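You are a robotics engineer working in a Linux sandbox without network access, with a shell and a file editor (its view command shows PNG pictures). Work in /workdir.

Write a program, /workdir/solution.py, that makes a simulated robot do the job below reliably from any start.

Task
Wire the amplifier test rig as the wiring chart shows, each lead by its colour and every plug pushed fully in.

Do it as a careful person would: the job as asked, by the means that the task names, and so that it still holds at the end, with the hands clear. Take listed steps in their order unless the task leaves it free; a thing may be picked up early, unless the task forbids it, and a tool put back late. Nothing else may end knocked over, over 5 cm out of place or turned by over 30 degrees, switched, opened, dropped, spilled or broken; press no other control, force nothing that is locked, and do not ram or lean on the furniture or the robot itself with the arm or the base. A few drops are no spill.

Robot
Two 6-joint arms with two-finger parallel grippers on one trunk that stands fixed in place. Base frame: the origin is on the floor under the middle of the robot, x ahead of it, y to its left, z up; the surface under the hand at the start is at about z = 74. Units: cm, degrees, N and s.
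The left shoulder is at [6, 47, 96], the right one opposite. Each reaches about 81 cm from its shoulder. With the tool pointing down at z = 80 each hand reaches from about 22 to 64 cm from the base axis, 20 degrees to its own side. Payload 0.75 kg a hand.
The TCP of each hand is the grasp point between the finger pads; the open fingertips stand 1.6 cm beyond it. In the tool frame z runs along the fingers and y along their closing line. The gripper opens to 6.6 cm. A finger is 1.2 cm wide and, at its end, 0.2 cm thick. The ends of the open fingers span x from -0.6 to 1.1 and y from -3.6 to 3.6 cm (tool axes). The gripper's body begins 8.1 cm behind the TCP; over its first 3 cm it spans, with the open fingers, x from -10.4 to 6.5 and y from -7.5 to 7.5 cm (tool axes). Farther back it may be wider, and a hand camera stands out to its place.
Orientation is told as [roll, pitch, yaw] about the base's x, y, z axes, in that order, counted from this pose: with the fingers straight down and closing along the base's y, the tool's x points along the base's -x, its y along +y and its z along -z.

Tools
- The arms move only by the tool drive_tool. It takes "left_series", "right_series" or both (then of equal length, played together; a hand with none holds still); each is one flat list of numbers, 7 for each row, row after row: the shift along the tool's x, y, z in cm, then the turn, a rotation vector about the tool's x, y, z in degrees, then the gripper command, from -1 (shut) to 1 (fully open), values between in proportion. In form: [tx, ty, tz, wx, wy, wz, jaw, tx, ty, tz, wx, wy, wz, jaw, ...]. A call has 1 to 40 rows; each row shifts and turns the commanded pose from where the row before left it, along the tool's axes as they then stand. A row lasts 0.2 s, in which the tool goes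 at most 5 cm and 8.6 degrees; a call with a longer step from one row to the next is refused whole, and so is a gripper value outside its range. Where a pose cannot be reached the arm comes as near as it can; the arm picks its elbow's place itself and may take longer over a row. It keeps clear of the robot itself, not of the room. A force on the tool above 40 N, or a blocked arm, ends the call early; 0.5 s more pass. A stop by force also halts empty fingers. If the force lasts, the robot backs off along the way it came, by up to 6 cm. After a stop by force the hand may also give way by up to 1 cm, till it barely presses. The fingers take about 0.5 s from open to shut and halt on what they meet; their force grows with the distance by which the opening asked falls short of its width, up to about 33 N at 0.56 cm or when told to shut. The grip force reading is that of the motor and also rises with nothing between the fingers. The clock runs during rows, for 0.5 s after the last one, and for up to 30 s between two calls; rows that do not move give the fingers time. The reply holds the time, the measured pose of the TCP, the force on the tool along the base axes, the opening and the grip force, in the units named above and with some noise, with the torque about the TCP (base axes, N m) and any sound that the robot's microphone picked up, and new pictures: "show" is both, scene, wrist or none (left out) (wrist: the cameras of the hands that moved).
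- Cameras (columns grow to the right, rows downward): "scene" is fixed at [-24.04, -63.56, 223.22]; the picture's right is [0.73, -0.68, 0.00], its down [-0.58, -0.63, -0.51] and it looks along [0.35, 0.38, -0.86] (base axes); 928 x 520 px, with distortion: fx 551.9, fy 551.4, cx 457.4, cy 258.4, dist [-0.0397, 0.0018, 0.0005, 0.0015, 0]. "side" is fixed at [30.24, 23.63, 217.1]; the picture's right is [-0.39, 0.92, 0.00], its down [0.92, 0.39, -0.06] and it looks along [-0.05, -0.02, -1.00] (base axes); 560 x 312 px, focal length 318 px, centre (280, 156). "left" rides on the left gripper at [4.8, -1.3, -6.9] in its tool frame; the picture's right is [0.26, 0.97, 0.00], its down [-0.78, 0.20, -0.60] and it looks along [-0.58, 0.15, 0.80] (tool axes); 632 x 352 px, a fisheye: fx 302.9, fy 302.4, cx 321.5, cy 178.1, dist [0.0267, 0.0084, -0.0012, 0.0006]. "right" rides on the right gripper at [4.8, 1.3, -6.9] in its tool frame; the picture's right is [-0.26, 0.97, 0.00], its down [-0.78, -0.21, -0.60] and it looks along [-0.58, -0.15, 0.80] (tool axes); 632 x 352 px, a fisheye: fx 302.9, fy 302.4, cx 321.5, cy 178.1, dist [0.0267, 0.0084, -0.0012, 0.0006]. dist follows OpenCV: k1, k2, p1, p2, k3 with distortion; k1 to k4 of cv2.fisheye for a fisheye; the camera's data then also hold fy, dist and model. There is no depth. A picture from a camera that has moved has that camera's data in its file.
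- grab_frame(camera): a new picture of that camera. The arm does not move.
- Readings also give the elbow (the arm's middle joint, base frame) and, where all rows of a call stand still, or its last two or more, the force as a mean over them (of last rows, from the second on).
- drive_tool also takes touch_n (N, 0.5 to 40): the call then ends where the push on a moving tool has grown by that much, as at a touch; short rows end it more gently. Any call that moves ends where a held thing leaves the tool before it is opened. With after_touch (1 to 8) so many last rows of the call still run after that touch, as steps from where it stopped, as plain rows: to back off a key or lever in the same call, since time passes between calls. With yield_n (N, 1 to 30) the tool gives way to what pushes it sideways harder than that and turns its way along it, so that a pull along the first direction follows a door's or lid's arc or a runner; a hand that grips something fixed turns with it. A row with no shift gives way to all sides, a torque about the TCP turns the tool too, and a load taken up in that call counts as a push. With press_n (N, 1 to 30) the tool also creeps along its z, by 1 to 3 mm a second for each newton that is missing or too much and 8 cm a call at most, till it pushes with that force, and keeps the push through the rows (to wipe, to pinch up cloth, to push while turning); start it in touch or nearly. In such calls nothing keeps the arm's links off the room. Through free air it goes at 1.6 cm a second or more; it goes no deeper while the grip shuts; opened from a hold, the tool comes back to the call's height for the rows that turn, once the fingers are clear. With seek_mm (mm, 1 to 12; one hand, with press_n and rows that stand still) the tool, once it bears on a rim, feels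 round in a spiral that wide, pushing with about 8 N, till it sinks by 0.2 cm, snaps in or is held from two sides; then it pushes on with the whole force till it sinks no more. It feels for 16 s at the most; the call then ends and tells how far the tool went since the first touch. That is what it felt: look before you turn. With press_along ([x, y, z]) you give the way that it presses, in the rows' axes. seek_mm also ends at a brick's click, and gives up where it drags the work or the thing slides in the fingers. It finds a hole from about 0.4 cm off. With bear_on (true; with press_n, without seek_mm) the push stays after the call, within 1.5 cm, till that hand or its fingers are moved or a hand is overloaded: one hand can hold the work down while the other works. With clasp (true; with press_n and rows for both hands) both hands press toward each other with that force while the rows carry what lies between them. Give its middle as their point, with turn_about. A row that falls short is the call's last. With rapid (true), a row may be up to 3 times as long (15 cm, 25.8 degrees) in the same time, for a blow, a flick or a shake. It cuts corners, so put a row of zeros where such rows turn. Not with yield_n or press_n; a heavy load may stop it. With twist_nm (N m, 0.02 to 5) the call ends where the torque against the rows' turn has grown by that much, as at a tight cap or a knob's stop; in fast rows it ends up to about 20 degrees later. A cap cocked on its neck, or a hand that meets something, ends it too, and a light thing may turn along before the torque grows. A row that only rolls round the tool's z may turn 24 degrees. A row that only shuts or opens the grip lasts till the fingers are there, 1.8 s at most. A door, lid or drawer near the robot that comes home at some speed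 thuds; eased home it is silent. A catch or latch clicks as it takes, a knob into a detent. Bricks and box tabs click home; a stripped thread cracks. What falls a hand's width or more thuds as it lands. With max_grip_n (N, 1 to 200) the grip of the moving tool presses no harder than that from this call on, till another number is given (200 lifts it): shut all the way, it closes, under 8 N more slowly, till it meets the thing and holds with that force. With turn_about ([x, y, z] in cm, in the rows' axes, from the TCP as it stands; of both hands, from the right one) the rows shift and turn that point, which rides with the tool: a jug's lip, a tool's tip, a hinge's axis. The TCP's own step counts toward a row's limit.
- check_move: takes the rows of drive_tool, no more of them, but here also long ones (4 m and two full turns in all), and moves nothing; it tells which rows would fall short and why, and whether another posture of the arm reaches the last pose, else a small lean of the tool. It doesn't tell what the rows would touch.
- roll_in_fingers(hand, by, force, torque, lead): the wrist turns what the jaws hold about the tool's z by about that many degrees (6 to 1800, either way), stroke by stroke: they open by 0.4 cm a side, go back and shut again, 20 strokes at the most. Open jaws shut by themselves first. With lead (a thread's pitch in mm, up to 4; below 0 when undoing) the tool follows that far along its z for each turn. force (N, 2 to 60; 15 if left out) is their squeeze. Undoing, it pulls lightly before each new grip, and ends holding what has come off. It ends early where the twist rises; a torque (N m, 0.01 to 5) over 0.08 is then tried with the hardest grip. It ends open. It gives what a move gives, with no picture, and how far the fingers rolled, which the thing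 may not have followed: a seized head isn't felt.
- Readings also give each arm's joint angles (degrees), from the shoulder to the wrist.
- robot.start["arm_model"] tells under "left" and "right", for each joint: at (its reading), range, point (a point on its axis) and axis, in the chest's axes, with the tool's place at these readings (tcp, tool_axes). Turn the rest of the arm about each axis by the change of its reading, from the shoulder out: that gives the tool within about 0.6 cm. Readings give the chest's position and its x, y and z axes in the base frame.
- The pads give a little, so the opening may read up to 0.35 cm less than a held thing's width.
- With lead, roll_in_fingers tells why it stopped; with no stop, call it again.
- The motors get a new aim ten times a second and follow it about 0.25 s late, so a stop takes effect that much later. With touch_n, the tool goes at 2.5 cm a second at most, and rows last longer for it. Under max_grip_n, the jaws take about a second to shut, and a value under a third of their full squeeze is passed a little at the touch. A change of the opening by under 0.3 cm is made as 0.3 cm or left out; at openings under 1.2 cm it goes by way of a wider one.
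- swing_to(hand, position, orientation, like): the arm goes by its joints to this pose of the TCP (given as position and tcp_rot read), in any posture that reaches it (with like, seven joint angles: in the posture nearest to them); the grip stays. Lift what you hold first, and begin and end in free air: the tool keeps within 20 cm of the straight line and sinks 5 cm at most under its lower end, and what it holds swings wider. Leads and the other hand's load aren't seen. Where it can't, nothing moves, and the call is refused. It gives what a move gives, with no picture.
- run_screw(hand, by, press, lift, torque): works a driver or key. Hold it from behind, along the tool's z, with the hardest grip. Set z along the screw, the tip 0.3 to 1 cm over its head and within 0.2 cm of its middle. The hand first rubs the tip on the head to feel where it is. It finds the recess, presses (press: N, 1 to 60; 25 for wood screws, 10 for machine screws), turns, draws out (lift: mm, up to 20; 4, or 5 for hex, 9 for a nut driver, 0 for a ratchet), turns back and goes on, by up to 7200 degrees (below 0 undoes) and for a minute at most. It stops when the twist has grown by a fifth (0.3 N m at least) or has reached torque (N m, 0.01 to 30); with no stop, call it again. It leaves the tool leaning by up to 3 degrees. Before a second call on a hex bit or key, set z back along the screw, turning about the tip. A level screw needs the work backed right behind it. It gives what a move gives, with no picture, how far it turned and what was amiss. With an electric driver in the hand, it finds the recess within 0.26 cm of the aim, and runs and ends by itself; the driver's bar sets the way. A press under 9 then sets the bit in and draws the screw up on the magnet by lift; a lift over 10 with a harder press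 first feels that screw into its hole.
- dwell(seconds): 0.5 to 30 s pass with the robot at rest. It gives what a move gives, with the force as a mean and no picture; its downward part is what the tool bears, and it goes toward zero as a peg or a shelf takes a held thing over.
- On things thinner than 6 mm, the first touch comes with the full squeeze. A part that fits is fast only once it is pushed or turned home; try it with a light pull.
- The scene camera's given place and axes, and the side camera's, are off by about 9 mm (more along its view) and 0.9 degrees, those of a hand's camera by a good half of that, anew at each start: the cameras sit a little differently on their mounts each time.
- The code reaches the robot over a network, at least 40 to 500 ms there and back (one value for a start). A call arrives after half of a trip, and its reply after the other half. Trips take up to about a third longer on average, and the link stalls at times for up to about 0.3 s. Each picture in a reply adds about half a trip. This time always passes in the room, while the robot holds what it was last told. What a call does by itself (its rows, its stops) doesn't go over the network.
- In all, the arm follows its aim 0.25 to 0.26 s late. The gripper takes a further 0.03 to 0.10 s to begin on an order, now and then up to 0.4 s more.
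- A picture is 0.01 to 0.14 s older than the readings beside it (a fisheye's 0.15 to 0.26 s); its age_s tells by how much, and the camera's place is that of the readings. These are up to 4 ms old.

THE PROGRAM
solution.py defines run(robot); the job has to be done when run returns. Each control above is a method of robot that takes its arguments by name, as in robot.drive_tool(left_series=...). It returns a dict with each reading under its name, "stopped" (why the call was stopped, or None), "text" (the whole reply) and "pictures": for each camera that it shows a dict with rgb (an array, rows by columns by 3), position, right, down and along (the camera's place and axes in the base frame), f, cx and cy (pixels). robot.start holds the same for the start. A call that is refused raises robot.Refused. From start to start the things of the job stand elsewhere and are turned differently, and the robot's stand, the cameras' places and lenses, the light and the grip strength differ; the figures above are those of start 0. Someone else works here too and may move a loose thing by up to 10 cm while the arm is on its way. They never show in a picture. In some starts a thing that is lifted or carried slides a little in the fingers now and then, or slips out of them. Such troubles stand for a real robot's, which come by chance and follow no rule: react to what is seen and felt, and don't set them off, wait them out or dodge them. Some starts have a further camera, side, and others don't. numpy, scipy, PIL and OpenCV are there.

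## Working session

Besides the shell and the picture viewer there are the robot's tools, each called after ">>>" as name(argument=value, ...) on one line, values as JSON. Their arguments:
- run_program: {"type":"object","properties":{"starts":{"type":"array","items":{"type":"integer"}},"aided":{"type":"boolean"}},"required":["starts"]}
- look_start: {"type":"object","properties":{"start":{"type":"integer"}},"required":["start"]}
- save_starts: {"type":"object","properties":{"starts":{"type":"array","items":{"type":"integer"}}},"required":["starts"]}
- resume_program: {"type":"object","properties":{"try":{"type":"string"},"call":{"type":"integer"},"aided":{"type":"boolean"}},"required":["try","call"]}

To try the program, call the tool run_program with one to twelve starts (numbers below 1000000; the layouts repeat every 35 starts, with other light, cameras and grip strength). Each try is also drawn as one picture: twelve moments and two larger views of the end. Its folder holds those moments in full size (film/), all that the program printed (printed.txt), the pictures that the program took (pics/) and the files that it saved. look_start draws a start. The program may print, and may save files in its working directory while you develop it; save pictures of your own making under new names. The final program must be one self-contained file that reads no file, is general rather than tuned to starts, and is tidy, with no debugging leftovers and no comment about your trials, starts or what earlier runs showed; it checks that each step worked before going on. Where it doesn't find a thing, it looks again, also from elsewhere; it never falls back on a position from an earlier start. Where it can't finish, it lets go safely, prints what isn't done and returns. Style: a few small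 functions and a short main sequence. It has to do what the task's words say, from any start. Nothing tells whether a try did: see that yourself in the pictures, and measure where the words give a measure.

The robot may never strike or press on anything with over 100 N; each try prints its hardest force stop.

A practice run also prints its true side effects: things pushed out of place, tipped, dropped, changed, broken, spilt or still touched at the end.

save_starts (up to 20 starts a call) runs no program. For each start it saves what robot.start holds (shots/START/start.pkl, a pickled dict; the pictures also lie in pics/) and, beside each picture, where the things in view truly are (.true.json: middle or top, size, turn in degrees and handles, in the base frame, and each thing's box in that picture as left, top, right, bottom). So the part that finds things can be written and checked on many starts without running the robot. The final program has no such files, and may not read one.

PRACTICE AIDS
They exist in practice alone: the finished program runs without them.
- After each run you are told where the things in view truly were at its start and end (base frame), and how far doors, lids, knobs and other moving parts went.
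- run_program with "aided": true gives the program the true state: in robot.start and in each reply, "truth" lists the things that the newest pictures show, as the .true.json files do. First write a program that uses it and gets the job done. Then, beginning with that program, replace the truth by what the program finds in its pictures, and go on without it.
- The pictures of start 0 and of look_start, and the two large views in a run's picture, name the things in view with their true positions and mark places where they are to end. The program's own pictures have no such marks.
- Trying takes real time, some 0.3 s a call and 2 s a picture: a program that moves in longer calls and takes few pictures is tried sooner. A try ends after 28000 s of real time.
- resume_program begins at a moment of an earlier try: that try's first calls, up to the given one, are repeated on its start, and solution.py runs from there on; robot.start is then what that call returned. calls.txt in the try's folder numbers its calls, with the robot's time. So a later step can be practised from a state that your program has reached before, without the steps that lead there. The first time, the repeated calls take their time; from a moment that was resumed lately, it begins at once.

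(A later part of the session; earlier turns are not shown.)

```bash
cd /workdir && cat src/60_leads.py src/90_main.py dev.py build.py sm.py lib.py
```

```text
# ---------------------------------------------------------------- taking a plug

# Grips as (distance behind the body, pitch, roll). The rough ones only serve to move a plug to a better place.
ROUGH_GRIPS = [(back, pitch, roll) for back in (0, 5, 9) for roll in (0, 20, -20, 35, -35) for pitch in (-15, 0, 15)]
# The hand's outline with nearly shut fingers: depth along the tool, half width, and reach along -x and +x.
HAND_OUTLINE = np.array([(-11, 8, 11, 7), (-7.6, 8, 11, 7), (-7, 6.2, 6.4, 7), (-3.4, 5.5, 2.6, 7),
                         (-2.5, 3.5, 2.1, 2.1), (1.6, 1.8, .6, 1.2)])


def loose(bench, view, plugs):
    """Those of the plugs that lie beside the rig and are not a plugged one seen against the table."""
    eye, kept = view.camera[:3, 3], []
    for plug in plugs:
        middle = placed(plug.pose, (1.35, 0, 0))
        x, y, _ = placed(inv(bench.rig), middle)
        above = placed(inv(bench.rig), middle + (eye - middle) * (SOCKET_Z - RADIUS) / (eye[2] - middle[2]))
        if not (x > -1 and abs(y) < 38) and all(np.hypot(above[0] + 2, above[1] - SOCKETS[socket]) > 2
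                                                 for socket, colour in bench.plugged.items() if colour == plug.colour):
            kept.append(plug)
    return kept


def search(bench, arm, colour, near):
    """Loose plugs of this colour, seen from one place after another, beginning with `near`."""
    spots = [np.array((x, y * arm.sign)) for x, y in product((26, 37), range(5, 90, 16))]
    for spot in [near] + sorted(spots, key=lambda spot: norm(spot - near)):
        with suppress(Hitch):
            rise(arm)
            arm.jaws = 6.6
            arm.go(hand((*spot, 96), pitch=15), look=True)
            view = arm.view()
            plugs = loose(bench, view, find_plugs(view, [colour], spot + (5, 0), 22))
            yield from sorted(plugs, key=lambda plug: -plug.score - .15 * min(plug.pose[0, 3], 28))[:2]


def gripping(pitch, roll=0):
    """The tool's pose in a plug's frame, with the pads on its body and their ends on the table."""
    tip, tilt = placed(hand((0, 0, 0), pitch=pitch), (.78, 0, 1.6)), np.radians(abs(roll))
    beyond = (RADIUS - (RADIUS + .2) * np.sin(tilt)) / np.cos(tilt)
    return pose(roll=roll) @ hand((.8 - tip[0], 0, -tip[2] - beyond), pitch=pitch)


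def over(arm, plug, back, pitch, roll):
    """The tool's pose for gripping a lying plug, turned a little where the wrist's range ends."""
    turn = wrapped(heading(plug) - arm.bearing(plug))
    return plug @ pose((1.3 - back, 0, 0), yaw=np.clip(turn, -163, 163) - turn) @ pose((-1.3, 0, 0)) @ gripping(pitch, roll)


def choose_grip(bench, arm, plug, grips):
    """The first grip in which the hand reaches the plug and keeps clear of the rig and its plugs."""
    plugged = [(x, SOCKETS[socket], SOCKET_Z) for socket in bench.plugged for x in (-2, -3, -4)]
    obstacles = placed(bench.rig, [*RIG_EDGES[:, 0], *plugged])

    def is_clear(grip):
        x, y, z = placed(inv(over(arm, plug, *grip)), obstacles).T
        side, ahead, behind = (np.interp(z, HAND_OUTLINE[:, 0], size, right=0) for size in HAND_OUTLINE.T[1:])
        return not np.any((abs(y) < side) & (-ahead < x) & (x < behind))

    return first_lean(arm, lambda *grip: over(arm, plug, *grip), filter(is_clear, grips))


def look_closely(bench, arm, plug, grips):
    """Follow the plug with the hand right above it until it lies still there; gives its pose and a grip."""
    rise(arm, height=10)
    where, arm.jaws = plug.pose, 4.2
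    grip = choose_grip(bench, arm, where, grips)
    arm.go(shifted(over(arm, where, *grip) @ pose((0, 0, -5)), z=6))
    for _ in range(4):
        arm.go(over(arm, where, *grip) @ pose((0, 0, -5)), look=True)
        view = arm.view()
        found = loose(bench, view, find_plugs(view, [plug.colour], placed(where, (1.35, 0, 0)), 6))
        if not found:
            break
        last, where = where, min((p.pose for p in found), key=lambda T: norm(difference(T, where)))
        note('close', plug.colour, grip, where[:3, 3], heading(where), 'moved', difference(where, last) * DEG, truth(where))
        if norm(difference(where, last) * (1, 1, 1, 0, 0, 5)) < 1.5:
            return where, grip
        grip = choose_grip(bench, arm, where, grips)
    raise Hitch(f'the {plug.colour} plug is not where it was seen')


def take(arm, plug, back, pitch, roll):
    """Grip the plug, or its cable at `back` behind it, and lift it; sets the tool's pose in the plug's frame."""
    goal, arm.jaws = over(arm, plug, back, pitch, roll), 2.4
    for up in (2.2, 1.3, .7):
        arm.go(shifted(goal, z=up), speed=2 if up > 2 else .5)
    arm.jaws = 1.7
    arm.go(goal, push=(0, 0, -3), speed=.5)
    arm.set_jaws(0)
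    tool = arm.tool
    table = min(placed(tool, [(.78, .72, 1.6), (.78, -.72, 1.6)])[:, 2].min(), TABLE + .1)
    middle = tool[:3, 3] + tool[:3, 2] * (table + RADIUS - tool[2, 3]) / tool[2, 2]
    held = pose(middle, yaw=facing(tool))
    held = held @ pose((placed(inv(held), plug[:3, 3])[0] - back, 0, 0), roll=roll)
    note('take', arm.opening, 'table', table, 'held-plug', difference(held, plug) * DEG, truth(held))
    if not (arm.holds() or back and arm.opening > .1):
        arm.set_jaws(2.4)
        raise Hitch('the plug was missed')
    arm.grip = inv(held) @ tool
    arm.go(shifted(tool, z=3), speed=1.5)
    note('lifted', arm.opening, truth(arm.tool @ inv(arm.grip)))


def let_go(arm):
    """Ease off, open a little and draw the fingers back along themselves."""
    with suppress(Hitch):
        arm.go(arm.tool, push=(0, 0, 0))
    tool, arm.grip = arm.tool, None
    arm.set_jaws(1.9)
    arm.go(tool @ pose((0, 0, -3.5)), speed=1.5)


def resting_place(bench, arm, colour):
    """Where a plug of this lead lies well in reach, outside its first socket."""
    return bench.rig @ pose((-7.5, SOCKETS[CHART[colour][0]] + 20 * arm.sign, RADIUS), yaw=-90 * arm.sign)


def put_down(bench, arm, colour):
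    """Lay the held plug on the table, to be taken anew."""
    with suppress(Hitch):
        if placed(inv(bench.rig), arm.tool[:3, 3])[2] > 4:
            arm.go(shifted(arm.tool, x=min(0, -5 - placed(inv(bench.rig), arm.tool[:3, 3])[0])), speed=1.5)
        rise(arm, height=11)
        for up in (9, 1.5, .2):
            arm.go(shifted(resting_place(bench, arm, colour), z=up) @ arm.grip, speed=3)
    let_go(arm)


# ---------------------------------------------------------------- plugging it in

# Places of a plug's rear shoulder: pin on the socket's rim, caught in its mouth, and fully in.
RIM, HALF_IN, HOME = -4.6, -3.45, -2.75


def holding_at(arm, rig, socket, x, y=0, z=0):
    """The tool's pose with the held plug before the socket; the hand rolls toward a far-off shoulder."""
    def rolled(roll, *shift):
        return rig @ pose(np.add(shift, (0, SOCKETS[socket], SOCKET_Z)), roll=-roll * arm.sign) @ arm.grip

    return rolled(next((roll for roll in (0, 10, 20) if arm.reaches(rolled(roll, HOME, 0, 0), elbow=65)), 30), x, y, z)


def carry(bench, arm, socket):
    """Bring the held plug along the front of the rig to where its socket is in view."""
    y, turn = placed(inv(bench.rig), arm.tool[:3, 3])[1], arm.coordinates(arm.joints)[5]
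    goals = [shifted(arm.tool, z=6), bench.rig @ hand((-5, y - 4 * arm.sign, 11.5), yaw=turn / 2),
             bench.rig @ hand((-5, SOCKETS[socket] + 4 * arm.sign, 11.5), pitch=-5),
             holding_at(arm, bench.rig, socket, -8, z=5)]
    for goal in goals:
        arm.go(goal, speed=3, look=goal is goals[-1])
        if not arm.holds():
            raise Hitch('the plug slipped out')


def depth(bench, arm):
    """Where the held plug's shoulder is in the rig's frame, by the newest picture."""
    return (inv(sight_rig(bench, arm)) @ arm.tool @ inv(arm.grip))[0, 3]


def set_in(bench, arm, socket):
    """Slide the held plug's pin into the socket's mouth; on the rim, try a little aside."""
    arm.snapped = False
    for y, z in ((0, 0), (0, .4), (0, -.4), (.4, 0), (-.4, 0)):
        rig = sight_rig(bench, arm)
        for x, speed in ((-7.2, 2), (-6.1, .4), (-5.4, .4), (RIM - .3, .4)):
            arm.go(holding_at(arm, rig, socket, x, y, z), speed=speed)
        note('before', placed(inv(rig), (arm.tool @ inv(arm.grip))[:3, 3]) - (0, SOCKETS[socket], SOCKET_Z), truth(arm.tool @ inv(arm.grip)))
        arm.go(holding_at(arm, rig, socket, HALF_IN, y, z), push=9 * rig[:3, 0], speed=.4, look=True)
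        if not arm.holds():
            break
        note('depth', socket, y, z, depth(bench, arm), arm.snapped)
        if arm.snapped or depth(bench, arm) > HALF_IN - .45:
            return
    raise Hitch('the plug does not go in')


def press_home(arm, way):
    """Press ever harder until the plug snaps in."""
    home = shifted(arm.tool, *way * (HOME - HALF_IN))
    with suppress(Hitch):
        for push in (12, 19, 26, 33):
            if not arm.snapped:
                arm.go(home, push=push * way, speed=1)
                note('press', push, arm.snapped, (arm.tool[:3, 3] - home[:3, 3]) @ way, 'F', force(arm).round(), force(arm.other).round())
    return arm.snapped


def grip_behind(arm, plug):
    """Move the grip from the body to the tail of a half-set plug, so that the fingers bear on its shoulder."""
    with suppress(Hitch):
        arm.go(arm.tool, push=(0, 0, 0))
    arm.set_jaws(1.9)
    arm.go(plug @ pose((-2.1, 0, 0)) @ arm.grip, speed=.5)
    arm.set_jaws(0)


def plug_in(bench, arm, socket):
    """Take the held plug to its socket, press it home and let go."""
    carry(bench, arm, socket)
    set_in(bench, arm, socket)
    plug, way = arm.tool @ inv(arm.grip), bench.rig[:3, 0]
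    if not press_home(arm, way):
        grip_behind(arm, plug)
        if not press_home(arm, way):
            raise Hitch('the plug does not snap in')
    let_go(arm)


def inspect(bench, arm, socket):
    arm.jaws = 6.6
    arm.go(finger_at(bench.rig, (-2, SOCKETS[socket] + 3 * arm.sign, 12), -5, -15 * arm.sign), look=True)
    sight_rig(bench, arm)
    note('after', socket, bench.rig[:3, 3], heading(bench.rig), truth(bench.rig @ pose((HOME, SOCKETS[socket], SOCKET_Z))))


def fetch(bench, arm, colour, socket, near):
    """Find and take a plug of this colour; tells whether it is held fit to be plugged in."""
    pitches = (-15, -10) if abs(SOCKETS[socket]) > 23 else (-15, -8, -2)
    grips = [(0, pitch, roll) for roll in (0, 10, -10, 20, -20) for pitch in pitches]
    for plug in search(bench, arm, colour, near):
        note('=====', colour, socket, plug.pose[:3, 3], heading(plug.pose), truth(plug.pose))
        with suppress(Hitch):
            where, grip = look_closely(bench, arm, plug, grips + ROUGH_GRIPS)
            take(arm, where, *grip)
            return grip in grips
    raise Hitch(f'no loose {colour} plug was found')


def connect(bench, arm, colour, socket):
    """Put one plug of this lead into the socket, trying anew after each hitch."""
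    first = socket == CHART[colour][0]
    near = bench.home[:2, 3] * (0, 1) + (30, 60 * arm.sign) if first else resting_place(bench, arm, colour)[:2, 3]
    for _ in range(6):
        try:
            rise(*bench.arms)
            arm.go(hand((*near, 96), pitch=15))
            brace(bench, arm.other, socket)
            if fetch(bench, arm, colour, socket, near):
                plug_in(bench, arm, socket)
                bench.plugged[socket] = colour
                return inspect(bench, arm, socket)
        except Hitch:
            pass
        with suppress(Hitch):
            if arm.grip is not None:
                near = resting_place(bench, arm, colour)[:2, 3]
                put_down(bench, arm, colour) if arm.opening > .1 else let_go(arm)
            locate_rig(bench, arm)
    raise Hitch(f'{socket} is not wired')


def run(robot):
    bench = Bench(robot)
    try:
        survey(bench)
        for arm in bench.arms:
            free_corner(bench, arm)
        for arm in sorted(bench.arms, key=lambda arm: arm.sign * bench.home[1, 3]):
            for colour, sockets in CHART.items():
                if SOCKETS[sockets[0]] * arm.sign > 0:
                    slide_rig(bench, station(bench, arm))
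                    for socket in sockets:
                        connect(bench, arm, colour, socket)
        slide_rig(bench, bench.home)
    except Hitch as hitch:
        print('Not done:', hitch)
    park(*bench.arms)


# ======================= development harness
import pickle, os, traceback, time as _time
DEG = np.array([1, 1, 1, 57.3, 57.3, 57.3])
np.set_printoptions(precision=2, suppress=True, linewidth=250)
HITCHES = [0]
def _hitch(self, text):
    Exception.__init__(self, text); HITCHES[0] += REC.n >= len(REC.old)
    note('HITCH', text, '@', '>'.join(f.name for f in traceback.extract_stack()[-6:-1] if f.name not in ('run', '<module>')))
Hitch.__init__ = _hitch
class Rec:
    def __init__(s, robot, replay=None, upto=0, out='.'):
        s.r = robot; s.n = 0; s.old = []; s.f = open(out + '/log.pkl', 'wb'); s.notes = open(out + '/notes.txt', 'w'); s.times = open(out + '/times.txt', 'w'); s.Refused = getattr(robot, 'Refused', ValueError)
        if replay:
            with open(replay + '/log.pkl', 'rb') as f:
                try:
                    while len(s.old) <= upto: s.old.append(pickle.load(f))
                except EOFError: pass
        s.start = s.last = s.old[0][2] if s.old else robot.start; s.truth = []; s.dump('start', {}, s.start)
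    def dump(s, name, kw, res): pickle.dump((name, kw, res), s.f); s.f.flush()
    def __getattr__(s, name):
        def call(**kw):
            s.n += 1
            if s.n < len(s.old):
                res = s.old[s.n][2]; s.old[s.n - 1] = None
                o = s.old[s.n][1]
                if any(k not in o or np.shape(o[k]) != np.shape(kw[k]) or (np.ndim(kw[k]) and np.abs(np.subtract(o[k], kw[k])).max() > .05) for k in kw): note('REPLAY DIFFERS')
            elif s.r is None or s.last.get('time', 0) > LIMIT[0] or HITCHES[0] > LIMIT[1]: raise SystemExit
            else:
                t0 = _time.time(); res = getattr(s.r, name)(**kw)
                print(s.n, round(_time.time() - t0, 1), round(res.get('time', 0) - s.last.get('time', 0), 1), len(res.get('pictures', {})), file=s.times, flush=True)
            s.dump(name, kw, res); s.last = res if 'left_position' in res else s.last
            if res.get('pictures'): s.truth = res.get('truth', [])
            if res.get('stopped'): note('STOPPED', res['stopped'][:150])
            ex = [l for l in res.get('text', '').split('\n') if l and not l.startswith(('left_', 'right_', 'chest', 'time', 'stopped', 'left joints', 'right joints', 'every row', 'stops so far', 'left hand would', 'right hand would'))]
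            if ex: note('TEXT', ' | '.join(ex)[:200])
            return res
        return call
def note(*a):
    f = lambda v: f'{v:.2f}' if isinstance(v, (float, np.floating)) else str(v)
    print(REC.n, f"t{REC.last.get('time', 0):.0f}", *map(f, a), file=REC.notes, flush=True)
def truth(T):
    c = placed(T, (1.75, 0, 0)); ts = [t for t in REC.last.get('truth', []) if 'plug' in t['name']]
    if not ts: return ''
    t = min(ts, key=lambda t: norm(t['centre'] - c))
    return f"TRUE d{placed(inv(T), t['centre']) - (1.75, 0, 0)} yaw{wrapped(t['yaw'] + 90 - heading(T)):.0f} tilt{t['tilt']}"
def things(what=''):
    r = REC.grab_frame(camera='scene'); T = r.get('truth', [])
    return 'THINGS ' + ' '.join(f"{t['name'].split()[0][0]}{tuple(np.round(t['centre']).astype(int).tolist())}".replace(' ', '') for t in T if what in t['name'])
def layout():
    P = [pickle.load(open(f'/workdir/shots/{n}/start.pkl', 'rb'))['left_position'] for n in range(35)] if os.path.exists('/workdir/shots') else None
    return int(np.argmin(norm(np.subtract(P, REC.start['left_position']), axis=1)))
def force(arm): return np.array(REC.last.get(arm.side + '_mean force', REC.last[arm.side + '_ft_force']))
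_run = run
def run(robot, out='.'):
    global REC
    REC = Rec(robot, *REPLAY, out=out); t0 = _time.time()
    try: _run(REC)
    except SystemExit: pass
    except Exception: print(traceback.format_exc()[-900:])
    print('calls', REC.n, 'sim', REC.last.get('time'), 'real', round(_time.time() - t0))
"""build.py [final | FOLDER CALL]"""
import sys,glob,re,os
src=''.join(open(f).read() for f in sorted(glob.glob('/workdir/src/*.py')))
if sys.argv[1:]==['final']:
    src=''.join(l for l in src.splitlines(True) if not l.lstrip().startswith('note('))
else:
    rp=('/workdir/runs/'+sys.argv[1],int(sys.argv[2])) if len(sys.argv)>2 else (None,0)
    if os.environ.get('EXP'): src+='\n\n'+open('/workdir/exp.py').read()
    src+=open('/workdir/dev.py').read()+f'REPLAY = {rp}\nLIMIT = {os.environ.get("LIMIT","(9999, 40)")}\n'
open('/workdir/solution.py','w').write(src); compile(src,'solution.py','exec'); print(len(src.splitlines()),'lines')
import sys,re,glob
run=sys.argv[1]; pat=sys.argv[3] if len(sys.argv)>3 else 'HITCH|=====|corner|slide|depth|press|take|after|brace|STOPPED'
for n in (eval(sys.argv[2]) if len(sys.argv)>2 and sys.argv[2] else sorted(int(d.split('start')[1]) for d in glob.glob(f'runs/{run}_start*'))):
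    print('## start',n)
    for l in open(f'runs/{run}_start{n}/notes.txt'):
        if re.search(pat,l): print(re.sub(r'\s+',' ',l.replace('the force on the tool passed its limit at','F').replace('TRUE','T'))[:int(sys.argv[4]) if len(sys.argv)>4 else 130])
import glob,pickle,numpy as np
src=''.join(open(f).read() for f in sorted(glob.glob('/workdir/src/*.py')))
exec(src)
def note(*a): pass
DEG = np.array([1, 1, 1, 57.3, 57.3, 57.3])
np.set_printoptions(precision=2, suppress=True, linewidth=250)
class Fake:
    Refused=ValueError
    def __init__(s,n): s.start=pickle.load(open(f'/workdir/shots/{n}/start.pkl','rb'))
```

View /workdir/start0/pics/000_scene.png

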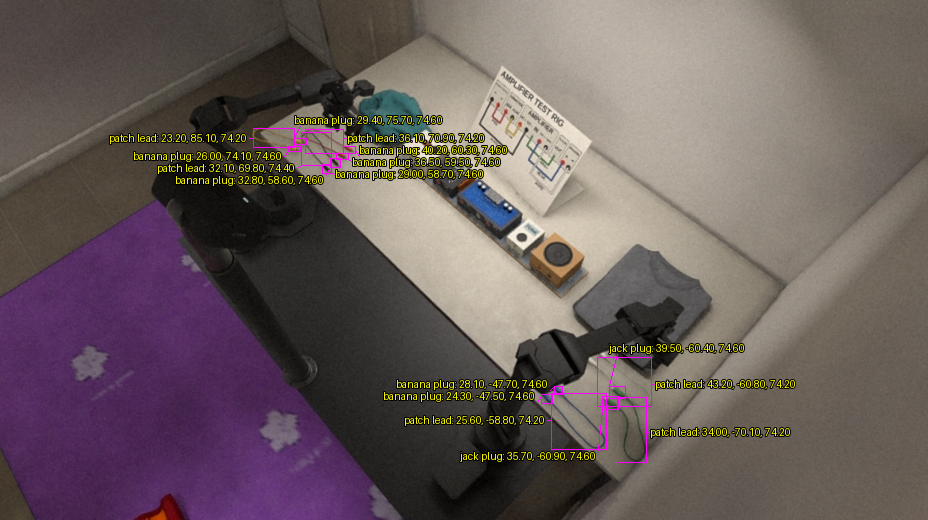

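```bash
cd /workdir && ls runs | tail -30 && ls runs/032_start0 && cat lg.py e6.py mont.py && python sm.py 032 "[0]" "" 170 | head -5; grep -n "" runs/032_start0/notes.txt | sed -n 1,140p | cut -c1-210
```

```text
024_start33
024_start34
024_start7
024_start9
025_start0
025_start33
025_start34
025_start7
026_start33
026_start34
026_start7
027_start7
028_start7
029_start0
029_start13
029_start20
029_start33
029_start34
029_start7
030_start0
030_start13
030_start20
030_start33
030_start34
030_start7
031_start0
032_start0
032_start33
032_start34
032_start7
calls.txt
film
film.png
log.pkl
notes.txt
pics
printed.txt
solution.py
times.txt
import pickle, glob, numpy as np, cv2
def log(run):
    d=glob.glob(f'/workdir/runs/{run:03d}_*')[0] if isinstance(run,int) else run
    out=[]
    with open(d+'/log.pkl','rb') as f:
        while True:
            try: out.append(pickle.load(f))
            except EOFError: break
    return out
from lg import *; from mont import *
import sys
ims=[];lab=[]
for n in eval(sys.argv[2]):
    L=log(f'runs/{sys.argv[1]}_start{n}'); ks=[i for i,l in enumerate(L) if 'left' in l[2].get('pictures',{}) and i>7 and 'right' not in l[2]['pictures']]
    for k in [ks[i] for i in eval(sys.argv[3])]:
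        p=L[k][2]['pictures']['left']['rgb'][::-1,::-1,::-1][40:340,130:510]
        ims.append(cv2.resize(np.clip((p/255.)**.7*255,0,255).astype(np.uint8),None,fx=.8,fy=.8,interpolation=cv2.INTER_AREA)); lab.append(f'{n}:{k}')
mont(ims,len(eval(sys.argv[3])),'v/a.png',lab)
import cv2, numpy as np, sys
def mont(ims, cols, out, labels=None):
    h=max(i.shape[0] for i in ims); w=max(i.shape[1] for i in ims)
    rows=(len(ims)+cols-1)//cols
    M=np.zeros((rows*h,cols*w,3),np.uint8)
    for k,i in enumerate(ims):
        if i.ndim==2: i=cv2.cvtColor(i,cv2.COLOR_GRAY2BGR)
        r,c=divmod(k,cols); M[r*h:r*h+i.shape[0],c*w:c*w+i.shape[1]]=i
        if labels: cv2.putText(M,str(labels[k]),(c*w+4,r*h+16),0,0.5,(0,255,255),1)
    cv2.imwrite(out,M)
## start 0
1 t2 move l [27.1 42. 98.1 -0.8 4.6 -0.1] err [ 0.07 -0.04 0.05 -0.8 -0.4 -0.03] w 6.59 F [11. -3. 3.] lag [-0.3 0.8 -0.2 0.2 -0.1 -0.5] 
1 t2 move r [ 26.7 -41.9 98.1 0. 4.7 -0.2] err [-0.33 0.14 0.09 -0. -0.3 -0.2 ] w 6.59 F [11. 2. 1.] lag [ 0.3 0.2 0.2 -0.5 -0.2 0.5] 
1 t2 mount left 0.67 [ 5.2 -1.77 -7.12] 
1 t2 mount right 0.78 [ 4.21 0.96 -6.19] 
1:1 t2 move l [27.1 42.  98.1 -0.8  4.6 -0.1] err [ 0.07 -0.04  0.05 -0.8  -0.4  -0.03] w 6.59 F [11. -3.  3.] lag [-0.3  0.8 -0.2  0.2 -0.1 -0.5]
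2:1 t2 move r [ 26.7 -41.9  98.1   0.    4.7  -0.2] err [-0.33  0.14  0.09 -0.   -0.3  -0.2 ] w 6.59 F [11.  2.  1.] lag [ 0.3  0.2  0.2 -0.5 -0.2  0.5]
3:1 t2 mount left 0.67 [ 5.2  -1.77 -7.12]
4:1 t2 mount right 0.78 [ 4.21  0.96 -6.19]
5:2 t6 move l [ 38.2  22.1  96.9   0.5 -15.2  -0.4] err [ 0.16  0.13 -0.08  0.48 -0.2  -0.27] w 6.59 F [-9.  9. -2.] lag [-0.3 -0.2  0.5  0.   0.3 -0.5]
6:2 t6 move r [ 38.2 -22.   96.8  -0.8 -15.7   0.2] err [ 0.2  -0.01 -0.25 -0.77 -0.7  -0.01] w 6.59 F [-8. -7. -1.] lag [ 0.1  0.1  0.6 -0.8 -0.   0.5]
7:2 t6 rigfit (10, 16, 2) 427.45 0.44 [ 1.76  6.51  0.19 -1.18  0.03 -1.36]
8:2 t6 calib [50.72  7.28 74.  ] -1.69 [-0.   -0.08 -0.05 -0.87  0.81 -0.24] [0. 0. 0. 0. 0. 0.] cost 0.61
9:2 t6 rigfit (10, 16, 2) 340.90 0.53 [ 1.69  0.21  0.89  1.45 -0.67 -0.44]
10:2 t6 calib [50.93  7.41 74.  ] -0.94 [ 0.06 -0.01 -0.1  -0.99  0.91  0.57] [ 0.97  0.   -0.02 -0.4   1.29 -0.47] cost 3.44
11:3 t14 move l [ 41.3  33.4  93.1  -0.2 -10.   34.4] err [-0.02 -0.13  0.12 -0.16 -0.14  0.34] w 6.59 F [ 2. -2.  6.] lag [ 0.4 -0.5 -0.4 -0.4  0.4  0.2]
12:3 t14 move r [ 40.6 -18.4  92.8  -0.2 -10.6 -36.2] err [ 0.05  0.   -0.19 -0.49 -0.33 -0.31] w 6.59 F [-11.  -9.  -2.] lag [ 0.5 -0.1  0.5 -1.1 -0.3  0.5]
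13:3 t14 rigfit (2.5, 2.5, 1) 171.48 0.45 [-0.07  0.13 -0.03  0.1   0.03  0.35]
14:3 t14 calib [50.81  7.4  74.  ] -0.42 [ 0.42 -0.06 -0.08 -1.03  1.12  1.33] [ 0.72 -0.01 -0.01 -0.35  1.16 -1.2 ] cost 6.22
15:3 t14 rigfit (2.5, 2.5, 1) 163.99 0.51 [-0.2   0.03 -0.05 -0.14  0.12 -0.04]
16:3 t14 calib [50.8   7.38 74.  ] -0.39 [ 0.47 -0.06 -0.08 -1.04  1.13  1.41] [ 0.5  -0.02  0.04 -0.29  0.96 -1.49] cost 8.95
17:4 t18 move l [ 39.7  28.5  91.7  -0.2  -9.6 -45.6] err [-0.28  0.06 -0.34  0.15  0.46 -0.24] w 6.59 F [-10.   5.  -1.] lag [-0.2 -0.3  0.2 -0.4  0.1  0. ]
18:4 t18 move r [ 39.4 -13.8  91.4  -0.6  -9.   44.6] err [-0.22 -0.27 -0.62 -1.08  0.32 -0.14] w 6.59 F [ -9. -10.  -1.] lag [-0.   0.   0.3 -1.2  0.4  0.9]
19:4 t18 rigfit (2.5, 2.5, 1) 295.30 0.43 [-0.21 -0.35  0.23 -0.66  0.36 -0.17]
20:4 t18 calib [50.87  7.31 74.  ] -0.47 [ 0.42  0.03 -0.06 -1.2   0.87  1.37] [ 0.43 -0.02  0.05 -0.3   0.96 -1.48] cost 24.62
21:4 t18 rigfit (2.5, 2.5, 1) 404.18 0.50 [ 0.04  0.09  0.11  0.24 -0.08 -0.08]
22:4 t18 calib [50.85  7.3  74.  ] -0.53 [ 0.42  0.03 -0.06 -1.2   0.87  1.31] [ 0.5  -0.02  0.06 -0.37  1.07 -1.35] cost 26.49
23:5 t22 move l [ 36.1  24.4  86.  -14.5 -25.2  -1.1] err [ 0.12 -0.01  0.01  0.43 -0.17 -0.35] w 6.59 F [10. -6. -3.] lag [-0.2  1.2 -0.6 -0.2  0.6 -0.1]
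24:5 t22 move r [ 35.9  -9.9  85.5  13.8 -25.9   0.2] err [ 0.24 -0.3  -0.48 -1.09 -0.93  0.26] w 6.59 F [ 7.  9. -2.] lag [-0.2  1.6 -0.  -2.4  0.2  1.6]
25:5 t22 rigfit (2.5, 2.5, 1) 367.79 0.46 [ 0.35  0.1  -0.    0.13 -0.84  0.07]
26:5 t22 calib [50.84  7.24 73.99] -0.34 [ 0.78 -0.02  0.08 -1.42  0.81  2.  ] [ 0.36 -0.03  0.08 -0.38  1.03 -1.66] cost 33.10
27:5 t22 rigfit (2.5, 2.5, 1) 322.61 0.50 [ 0.21 -0.28 -0.12 -0.31 -0.46 -0.14]
28:5 t22 calib [50.85  7.27 73.99] -0.37 [ 0.72 -0.03  0.11 -1.42  0.78  1.91] [ 0.57 -0.03  0.16 -0.58  0.86 -1.28] cost 41.43
29:6 t26 move l [ 36.4  52.3  90.9   1.2 -16.1 -60.3] err [ 0.29 -0.04  0.93 -0.39 -1.52  0.36] w 6.59 F [-11.  -5.  -2.] lag [-0.  -0.3  0.2  0.5  0.2 -0.1]
30:6 t26 move r [ 35.4 -37.7  90.   -0.1 -15.   59.5] err [-0.13 -0.03  0.01 -0.02 -0.05 -0.15] w 6.59 F [11.  3. -4.] lag [ 0.3  0.7  0.  -0.6 -0.4  0.5]
31:6 t26 rigfit (2.5, 2.5, 1) 277.81 0.41 [-0.37 -0.6   0.68 -0.92  0.03 -0.25]
32:6 t26 calib [50.99  7.09 73.99] -0.35 [ 0.82  0.29 -0.18 -1.53  0.6   2.09] [ 0.29 -0.09  0.28 -0.6   0.74 -1.53] cost 68.36
33:6 t26 rigfit (2.5, 2.5, 1) 327.24 0.51 [ 0.31  0.15  0.62  0.59 -0.36 -0.14]
34:6 t26 calib [50.97  7.04 73.99] -0.35 [ 0.9   0.3  -0.2  -1.54  0.62  2.17] [ 0.39 -0.15  0.45 -0.85  0.7  -1.31] cost 81.99
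35:7 t30 move l [ 42.3  38.9  87.1   9.9 -20.7  -0.6] err [ 0.17 -0.2   0.15 -0.1  -0.72 -0.25] w 6.59 F [-10.   5.   1.] lag [ 0.  -0.5  0.6 -0.1 -0.1  0.3]
36:7 t30 move r [ 42.  -25.   86.9 -11.1 -20.7   0.1] err [ 0.22 -0.15 -0.05 -0.99 -0.7   0.07] w 6.59 F [-8. -9.  0.] lag [-0.1  0.   0.4 -1.  -0.   0.7]
37:7 t30 rigfit (2.5, 2.5, 1) 157.67 0.43 [ 0.12  0.03  0.07 -0.08 -0.55 -0.  ]
38:7 t30 calib [50.96  7.05 73.99] -0.37 [ 0.87  0.3  -0.16 -1.5   0.59  2.08] [ 0.42 -0.15  0.44 -0.85  0.71 -1.27] cost 85.37
39:7 t30 rigfit (2.5, 2.5, 1) 138.82 0.53 [-0.01  0.   -0.08 -0.13 -0.34 -0.01]
40:7 t30 calib [50.94  7.04 73.99] -0.40 [ 0.88  0.3  -0.16 -1.5   0.58  2.06] [ 0.42 -0.17  0.46 -0.83  0.74 -1.25] cost 86.82
41:8 t33 move l [58.2 46.  87.9 -0.3 -9.4 -0.5] err [ 0.03 -0.01 -0.11 -0.33  0.56 -0.13] w 6.59 F [-17.   0.  -1.] lag [ 0.1  0.1 -0.1 -0.1  0.4 -0.1]
42:8 t33 corner left [ 4.53 -0.29 -0.16] [ 5.32  0.18 -0.01]
43:9 t34 move l [ 63.3  49.5  83.9  -0.6 -19.5  -0.2] err [ 0.1   0.09 -0.06 -0.53  0.54 -0.01] w 6.59 F [-18.  -2.   2.] lag [-0.   0.2 -0.4  0.3  1.4 -0.3]
44:10 t36 move l [ 63.5  49.3  76.8   0.2 -20.5  -0.9] err [ 0.23 -0.1   0.61  0.15 -0.5  -0.43] w 6.59 F [-11.  -1.  10.] lag [-0.1 -0.9 -0.5  0.5  0.5 -0.4]
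45:11 t38 move l [ 63.7  49.4  76.4   0.2 -21.2  -0.4] err [ 0.45 -0.09  0.83  0.22 -1.21  0.08] w 6.59 F [ 2.  1. 18.] lag [ 0.1 -2.1 -0.7  0.   0.   0.1]
46:13 t44 move l [ 64.1  57.7  84.6  -0.9 -18.5   0. ] err [-0.22 -0.23 -1.42 -0.88  1.55  0.1 ] w 1.02 F [-4. -2. -8.] lag [0.3 2.6 0.2 0.1 0.2 0.3]
47:14 t46 move l [ 64.7  52.3  77.3  -0.  -20.3  -0.4] err [ 0.4   0.03  0.28 -0.03 -0.33 -0.04] w 1.02 F [3. 2. 6.] lag [-0.3 -0.1 -1.4  0.6  0.8 -0.4]
48:16 t50 move l [ 64.4  52.2  85.6  -0.  -18.6  -0.5] err [-0.24 -0.12 -1.38 -0.08  1.73 -0.09] w 3.01 F [-4.  0. -7.] lag [-0.1  2.6  0.1  0.3  0.3 -0.2]
49:17 t51 move l [58.1 46.  87.   0.4 -8.6 -0.6] err [-0.11  0.   -1.02  0.4   1.42 -0.11] w 6.59 F [18.  0. -4.] lag [-0.1  2.4 -0.8  0.1  0.3 -0.1]
50:17 t51 corner left [ 4.92  0.17 -0.01] [ 5.28  0.18 -0.01]
51:18 t54 move r [ 57.7 -32.1  88.1  -0.3  -9.7  -0.5] err [-0.01 -0.13  0.11 -0.32  0.32 -0.16] w 6.59 F [-15.  -4.  -1.] lag [ 0.2 -0.3  0.1 -0.7  0.4  0.4]
52:18 t54 corner right [ 5.08  0.16 -0.02] [ 5.41  0.15 -0.02]
53:18 t54 slide miss [-17.24 -14.7 ] 7.46
54:19 t56 move l [34.1 44.7 93.9 -0.2  5.1  0.3] err [ 0.07 -0.32 -0.13 -0.22  0.06  0.28] w 6.59 F [14.  1. -1.] lag [ 0.2  1.3 -0.4 -0.2 -0.5  0.3]
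55:19 t56 move r [ 33.9 -45.   93.8  -0.1   5.1   0.1] err [-0.08 -0.01 -0.19 -0.13  0.06  0.08] w 6.59 F [13.  2. -1.] lag [ 0.3  1.1  0.  -0.6 -0.6  0.3]
56:22 t59 move l [ 62.1  40.2  87.7 -22.3 -23.    8.9] err [-0.09 -0.01 -0.26 -0.46  0.37  0.07] w 0.00 F [-16.  -1.   1.] lag [ 0.1 -0.1  0.7  0.1  0.4 -0. ]
57:22 t59 move r [ 61.9 -26.5  87.7  21.7 -23.2  -9.8] err [ 0.17 -0.13 -0.29 -0.09  0.21 -0.43] w 0.00 F [-13.  -5.   2.] lag [-0.4  0.1  0.2 -0.8  0.3  0.2]
58:23 t60 move l [ 64.4  40.1  84.3 -21.6 -23.1   8.2] err [-0.11 -0.12 -0.29  0.17  0.36 -0.37] w 0.00 F [-17.   1.   3.] lag [-0.1 -0.1  0.5  0.1  0.5  0.2]
59:23 t60 move r [ 64.1 -26.5  84.4  21.4 -23.4  -9.3] err [ 0.13 -0.19 -0.2  -0.46  0.1  -0.06] w 0.00 F [-16.  -4.   3.] lag [ 0.2  0.   0.1 -1.2  0.5  0.7]
60:24 t62 move l [ 64.5  40.2  81.8 -21.9 -23.4   8.8] err [-0.01 -0.09 -0.23 -0.04  0.01  0.15] w 0.00 F [ 5. -1.  5.] lag [ 0.4 -0.2 -0.2 -0.3 -0.1  0.3]
61:24 t62 move r [ 64.  -26.4  81.8  21.3 -23.2  -9.4] err [ 0.04 -0.09 -0.21 -0.48  0.32 -0.16] w 0.00 F [-12.  -4.   2.] lag [-0.2 -0.  -0.7 -1.5  0.7  1.2]
62:25 t63 move l [ 63.9  40.2  81.4 -22.1 -23.1   9. ] err [ 0.31 -0.02 -0.55 -0.29  0.28  0.25] w 0.00 F [23. -0. -5.] lag [ 0.2  2.2 -1.4 -0.3  0.5  0.5]
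63:25 t63 move r [ 63.7 -26.6  81.6  21.4 -24.1  -9.5] err [ 0.56 -0.26 -0.38 -0.54 -0.58 -0.18] w 0.00 F [28.  6. -4.] lag [-0.4  2.  -1.4 -1.4 -0.1  0.7]
64:26 t67 move l [ 45.9  40.8  82.5 -21.9 -24.2  10.8] err [-0.07  0.17  0.53  0.15 -0.83  0.02] w 0.00 F [22.  1. -5.] lag [-0.1  0.9 -1.2  0.4  0.1 -0.4]
65:26 t67 move r [ 47.5 -26.4  81.7  21.2 -22.8  -7.5] err [-0.45 -0.5  -0.29 -0.56  0.66 -0.43] w 0.00 F [20.  2. -6.] lag [-1.   1.5 -0.8 -3.1 -0.5  2.4]
66:27 t69 move l [ 47.3  40.4  82.  -21.9 -23.3  10.6] err [-0.   -0.3  -0.01 -0.04  0.07 -0.2 ] w 0.00 F [-11.  -0.   5.] lag [ 0.2 -0.3  0.5  0.3 -0.3  0.2]
67:27 t69 move r [ 49.3 -26.   81.9  22.  -23.1  -8.3] err [ 0.06 -0.15 -0.06  0.19  0.32 -0.9 ] w 0.00 F [-8. -4.  5.] lag [ 0.1 -0.3  0.5 -2.4 -0.3  1.9]
68:28 t70 move l [ 47.2  40.7  88.7 -22.1 -24.   10.8] err [ 0.17 -0.03  0.68 -0.06 -0.65 -0.02] w 0.00 F [ 2. -2. -8.] lag [0.2 1.4 0.2 0.  0.1 0.3]
69:28 t70 move r [ 49.  -25.9  88.1  20.9 -24.2  -6.7] err [ 0.01 -0.03  0.08 -0.96 -0.67  0.3 ] w 0.00 F [ 0. -1. -9.] lag [-0.1  1.8  0.7 -2.  -0.7  1.4]
70:29 t72 move l [31.4 31.  92.   0.7 -0.2  1.8] err [ 0.15  0.03  0.03  0.7  -0.21  0.08] w 6.56 F [-0.  0. -9.] lag [ 0.   1.3  0.2 -0.3 -0.   0.4]
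71:29 t72 rigfit (2.5, 2.5, 0) 230.46 0.32 [-0.6   0.21 -0.06 -0.07 -0.05 -1.24]
72:29 t72 slide miss [-0.15  1.37] 7.23
73:30 t75 move l [34.1 44.8 94.4 -0.8  4.3 -0. ] err [ 0.08 -0.15  0.36 -0.75 -0.69  0.02] w 6.56 F [-6.  0. -6.] lag [ 0.1  0.4  0.4  0.2 -0.3 -0.2]
74:30 t75 move r [ 34.  -45.2  94.   -0.6   4.7  -0. ] err [-0.03 -0.2   0.04 -0.64 -0.33  0.01] w 0.00 F [13.  2. -1.] lag [ 0.3  0.7 -0.1 -0.2 -0.5  0.7]
75:32 t77 move r [ 39.6 -30.6  86.8  24.4  -4.5  -1.9] err [-0.46 -0.28 -0.17 -0.67  0.09 -0.31] w 0.00 F [-9. -3.  3.] lag [-0.1 -1.   0.8 -1.2 -0.3  1. ]
76:33 t78 move r [ 40.1 -30.6  83.7  24.6  -5.3  -1.9] err [ 0.05 -0.32  0.12 -0.48 -0.72 -0.23] w 0.00 F [2. 1. 6.] lag [ 0.1 -1.   0.2 -1.  -0.4  0.5]
77:34 t80 move r [ 40.2 -30.5  81.   24.7  -5.1  -2. ] err [ 0.11 -0.24 -0.   -0.35 -0.53 -0.39] w 0.00 F [ 3. -0.  7.] lag [-0.4 -0.6  0.  -0.6 -0.4  0.4]
78:35 t81 move r [ 40.2 -29.4  81.1  24.8  -4.7  -2. ] err [ 0.15 -0.01  0.09 -0.27 -0.14 -0.39] w 0.00 F [-11.  -4.   3.] lag [-0.2 -0.4  0.3 -1.  -0.2  0.7]
79:36 t83 STOPPED stopped in row 5 (right hand): the force on the tool passed its limit at 40 N (the readings are from after the stop); the commanded pose is now the me
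80:36 t83 HITCH the arm was stopped @ slide_rig>shove>move>drive
81:37 t84 move r [ 40.4 -28.5  86.9  22.7  -4.5  -2.4] err [-0.41 -0.35 -0.07 -0.51  0.81  0.14] w 0.00 F [-1.  1. -9.] lag [-0.2  0.7  0.7 -0.2  0.6  0.1]
82:38 t85 reset left [ 0.04  0.03 -0.01 -0.   -0.02 -0.06]
83:39 t86 reset right [-0.03  0.64  0.63 -0.2   0.21  0.18]
84:40 t88 move r [31.7 -9.8 91.5 -0.7  0.1  0.4] err [ 0.18 -0.25 -0.49 -0.69  0.13 -0.  ] w 6.59 F [ -8. -11.  -2.] lag [-0.5  0.2  0.7  0.2 -0.3 -0.4]
85:40 t88 rigfit (2.5, 2.5, 0) 110.72 0.18 [ 0.1  -1.88 -0.05 -0.07 -0.09  0.3 ]
86:40 t88 HITCH the rig is not in sight @ slide_rig>locate_rig>sight_rig
87:40 t88 rigfit (12, 12, 0) 236.56 0.33 [ 0.18 -6.3  -0.13 -0.2  -0.07  0.24]
88:40 t88 slide miss [-0.17  1.06] 6.25
89:41 t93 move l [33.9 45.1 93.8  0.4  5.4 -0. ] err [-0.09  0.1  -0.24  0.38  0.36 -0.07] w 6.56 F [2. 1. 5.] lag [-0.2 -0.2 -0.   0.1 -0.2 -0.1]
90:41 t93 move r [ 34.1 -44.9  93.4   0.6   5.3  -0. ] err [ 0.13  0.08 -0.62  0.59  0.25 -0.07] w 6.59 F [11.  2. -2.] lag [-0.   2.   0.   0.1 -0.7 -0.2]
91:43 t95 move r [ 40.3 -29.4  86.7  25.   -3.9  -1.5] err [-0.1  -0.11 -0.3  -0.06  0.64 -0.11] w 0.00 F [-10.  -4.   3.] lag [-0.4  0.1  0.6 -0.4  0.5  0.3]
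92:44 t96 move r [ 40.2 -29.3  83.2  25.2  -3.8  -1.2] err [-0.21 -0.06 -0.43  0.09  0.75  0.26] w 0.00 F [2. 2. 6.] lag [-0.4  0.3 -0.2 -0.1  0.6 -0.4]
93:45 t97 move r [ 40.2 -29.4  80.5  25.   -4.1  -1.6] err [-0.12 -0.11 -0.53 -0.11  0.45 -0.12] w 0.00 F [ 3. -1.  6.] lag [-0.4  0.4 -0.2 -0.  -0.  -0.2]
94:46 t99 move r [ 40.1 -28.5  80.6  24.8  -3.8  -1.6] err [-0.29 -0.15 -0.42 -0.23  0.75 -0.13] w 0.00 F [-4. -1. -3.] lag [-0.3  1.5  0.9  0.5 -0.1 -0.2]
95:47 t101 STOPPED stopped in row 8 (right hand): the force on the tool passed its limit at 40 N (the readings are from after the stop); the commanded pose is now the me
96:47 t101 HITCH the arm was stopped @ slide_rig>shove>move>drive
97:48 t102 move r [ 41.7 -25.7  87.5  23.3  -5.6  -2.5] err [ 0.02 -0.06  0.46 -0.06 -0.24  0.09] w 0.00 F [  1.   0. -10.] lag [-0.   0.8  0.7 -0.   0.2  0.2]
98:49 t103 reset left [ 0.02  0.07 -0.05  0.01  0.08  0.02]
99:50 t104 reset right [-0.05  0.77  0.7  -0.25  0.16  0.21]
100:51 t106 move r [32.1 -9.8 91.5 -0.7  0.2  0.8] err [ 0.25 -0.3  -0.51 -0.69  0.14  0.16] w 6.59 F [ -8. -11.  -2.] lag [-0.6  0.2  0.7  0.2 -0.4 -0.7]
101:51 t106 rigfit (2.5, 2.5, 0) 111.46 0.18 [ 0.44 -2.75 -0.09 -0.1  -0.13  1.01]
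102:51 t106 HITCH the rig is not in sight @ slide_rig>locate_rig>sight_rig
103:51 t106 rigfit (12, 12, 0) 223.22 0.35 [ 0.5  -3.72 -0.16 -0.21 -0.12  0.97]
104:51 t106 slide miss [-0.05  0.  ] 3.66
105:52 t110 move l [34.  44.9 93.7  0.4  5.6 -0.3] err [-0.05 -0.08 -0.28  0.39  0.56 -0.36] w 6.56 F [-2.  0. -7.] lag [-0.1  1.6  0.5 -0.   0.1  0.1]
106:52 t110 move r [ 33.9 -44.8  93.5   0.5   5.5  -0.1] err [-0.06  0.21 -0.47  0.49  0.55 -0.17] w 6.59 F [ 9.  2. -3.] lag [ 0.3  1.7  0.   0.1 -0.2  0.3]
107:54 t113 move r [ 41.2 -26.7  86.7  24.8  -3.9  -0.6] err [-0.31 -0.08 -0.26 -0.24  0.61 -0.1 ] w 0.00 F [-9. -4.  2.] lag [-0.2 -0.3  1.  -0.6  0.4  0.6]
108:55 t114 move r [ 41.1 -26.8  83.4  25.1  -4.   -0.7] err [-0.34 -0.17 -0.21 -0.01  0.52 -0.23] w 0.00 F [2. 1. 5.] lag [ 0.1 -0.4  0.3 -0.2  0.3  0.2]
109:56 t115 move r [ 41.1 -26.7  80.7  25.1  -3.9  -0.6] err [-0.36 -0.15 -0.32  0.    0.63 -0.09] w 0.00 F [3. 0. 6.] lag [-0.4 -0.2  0.3 -0.1  0.3 -0.1]
110:57 t117 move r [ 41.3 -25.9  80.5  24.6  -3.9  -0.1] err [-0.18 -0.21 -0.45 -0.43  0.64  0.38] w 0.00 F [-9. -5.  2.] lag [-0.3  0.1  0.7  0.1  0.2 -0.4]
111:58 t119 STOPPED stopped in row 6 (right hand): the force on the tool passed its limit at 40 N (the readings are from after the stop); the commanded pose is now the me
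112:58 t119 HITCH the arm was stopped @ slide_rig>shove>move>drive
113:59 t120 move r [ 41.9 -24.1  87.1  23.2  -4.3  -1.3] err [-0.19 -0.05  0.07  0.07  0.24 -0.81] w 0.00 F [-1. -1. -9.] lag [ 0.1  0.6  1.2  0.1 -0.5  0.4]
114:60 t121 reset left [ 0.02  0.   -0.    0.   -0.    0.02]
115:61 t122 reset right [ 0.11  0.55  0.83  0.07 -0.14 -0.11]
116:62 t124 move r [32.3 -9.7 91.4 -0.8 -0.   1.7] err [-0.36 -0.13 -0.62 -0.79 -0.05  0.09] w 6.59 F [ -8. -11.  -1.] lag [ 0.2 -0.2  1.5 -0.  -0.8  0.3]
117:62 t124 rigfit (2.5, 2.5, 0) 210.63 0.34 [ 0.19 -2.16 -0.14 -0.23 -0.1   0.26]
118:62 t124 slide miss [-0.05 -0.33] 2.11
119:63 t127 move l [34.  45.1 93.7  0.3  5.5  0.2] err [-0.04  0.13 -0.26  0.28  0.46  0.14] w 6.56 F [12. -1.  0.] lag [-0.1  1.5 -0.2  0.1  0.  -0.1]
120:63 t127 move r [ 33.8 -44.8  93.6   0.6   5.1  -0. ] err [-0.17  0.23 -0.42  0.58  0.15 -0.07] w 6.59 F [12.  2. -2.] lag [ 0.3  1.2  0.4  0.1 -0.5  0.2]
121:65 t129 move r [ 41.5 -24.9  86.6  24.9  -4.   -0.5] err [-0.28  0.11 -0.36 -0.18  0.58 -0.27] w 0.00 F [-10.  -7.   3.] lag [ 0.1 -0.1  0.9 -0.5  0.1  0.8]
122:66 t130 move r [ 41.7 -25.2  83.2  24.7  -3.9  -0.2] err [-0.15 -0.18 -0.38 -0.36  0.61 -0.02] w 0.00 F [3. 1. 6.] lag [ 0.1  0.1 -0.2 -0.8  0.4  0.5]
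123:67 t132 move r [ 41.5 -25.2  80.7  24.9  -3.9  -0.6] err [-0.33 -0.14 -0.27 -0.16  0.61 -0.37] w 0.00 F [3. 1. 6.] lag [-0.3 -0.3  0.2 -0.4  0.2  0.6]
124:68 t133 move r [ 41.6 -24.3  80.6  24.6  -3.9  -0.2] err [-0.15 -0.21 -0.44 -0.49  0.61  0.  ] w 0.00 F [-10.  -5.   4.] lag [-0.3  0.1  0.7  0.   0.1  0. ]
125:69 t135 move r [ 41.9 -22.5  80.6  23.9  -4.5   0.4] err [ 0.12 -0.94 -0.42 -1.16  0.    0.55] w 0.00 F [-10. -26.   4.] lag [-2.5  0.6  1.2 -2.2  0.1 -0.3]
126:70 t136 move r [ 41.6 -23.   80.3  24.8  -3.7  -0.3] err [-0.21 -0.11 -0.69 -0.3   0.79 -0.08] w 0.00 F [ 9.  5. -6.] lag [ 0.2  2.  -0.3 -0.3  0.1  0.1]
127:71 t137 move r [ 41.5 -22.6  86.1  24.5  -3.   -0.2] err [-0.29  0.03 -0.91 -0.61  1.55 -0.01] w 0.00 F [ -1.  -0. -10.] lag [-0.1  2.4  0.5 -0.2  0.1  0.2]
128:72 t140 move r [32.6 -9.8 91.5 -0.9  0.1  2.1] err [-0.35 -0.19 -0.51 -0.9   0.06  0.22] w 6.59 F [ -9. -12.  -1.] lag [ 0.2 -0.2  1.3  0.  -0.5  0. ]
129:72 t140 rigfit (2.5, 2.5, 0) 208.47 0.34 [ 0.06 -1.2  -0.12 -0.17 -0.16  0.17]
130:72 t140 slide miss [ 0.02 -0.45] 1.15
131:73 t143 move r [ 29.4 -52.9  95.7  -0.2  15.9   0.1] err [-0.64  0.05 -0.34 -0.24  0.86  0.21] w 6.59 F [-5.  2. -6.] lag [ 0.4  0.7  0.9  0.1 -0.4  0.4]
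132:75 t146 move l [ 45.6  10.7  86.2 -30.1  -9.5   8.4] err [-0.35  0.13 -0.84  0.36  0.95  0.29] w 0.00 F [-11.  10.   2.] lag [-0.2  0.2  1.2 -0.1  0.  -0.2]
133:76 t148 move l [ 47.5   6.8  81.1 -29.7  -9.9   7.9] err [-0.17  0.21 -0.93  0.77  0.57 -0.06] w 0.00 F [-11.   9.   4.] lag [-0.2  0.5  0.6  0.1  0.3 -0.1]
134:77 t149 move l [ 47.6   5.8  78.9 -30.3  -9.9   8.2] err [-0.06  0.16 -0.66  0.14  0.51  0.08] w 0.00 F [-11.  12.   7.] lag [-0.4  0.3  0.6  0.2  0.2 -0.3]
135:78 t150 move l [ 47.6   5.8  79.  -30.5 -10.8   8.5] err [ 0.48  0.2  -0.63  0.14 -0.4   0.34] w 0.00 F [ 23. -16.  -4.] lag [-0.6  2.  -0.8  0.5 -0.4 -0.7]
136:79 t152 move l [ 47.2   6.1  79.1 -30.1 -10.5   8.5] err [ 0.23  0.52 -0.55  0.49 -0.06  0.42] w 0.00 F [21. -9. -8.] lag [-1.3  2.3 -0.5  0.2 -1.1 -0.7]
137:79 t152 brace -8.20 [ 0.25  0.51 -0.55] [21. -9. -8.]
138:80 t153 move r [ 29.8 -52.8  95.7  -0.3  15.8   0.8] err [-0.2   0.18 -0.26 -0.34  0.76  0.93] w 6.59 F [-10.   1.  -3.] lag [ 0.2 -0.2  1.  -0.  -0.3  0.3]
139:80 t153 cand green [ 39.09 -61.89] 99.34 score 0.91 0.99 0.92 0.34 [0.   0.32 0.33 0.56 0.3  0.24]
140:80 t153 cand green [ 35.44 -62.42] 96.71 score 0.95 1.00 0.87 0.16 [0.65 0.54 0.54 0.17 0.05 0.71]Traceback (most recent call last):
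  File "/workdir/sm.py", line 6, in <module>
    if re.search(pat,l): print(re.sub(r'\s+',' ',l.replace('the force on the tool passed its limit at','F').replace('TRUE','T'))[:int(sys.argv[4]) if len(sys.argv)>4 else 130])
                         ~~~~~^^^^^^^^^^^^^^^^^^^^^^^^^^^^^^^^^^^^^^^^^^^^^^^^^^^^^^^^^^^^^^^^^^^^^^^^^^^^^^^^^^^^^^^^^^^^^^^^^^^^^^^^^^^^^^^^^^^^^^^^^^^^^^^^^^^^^^^^^^^^^^^^^^
BrokenPipeError: [Errno 32] Broken pipe
```

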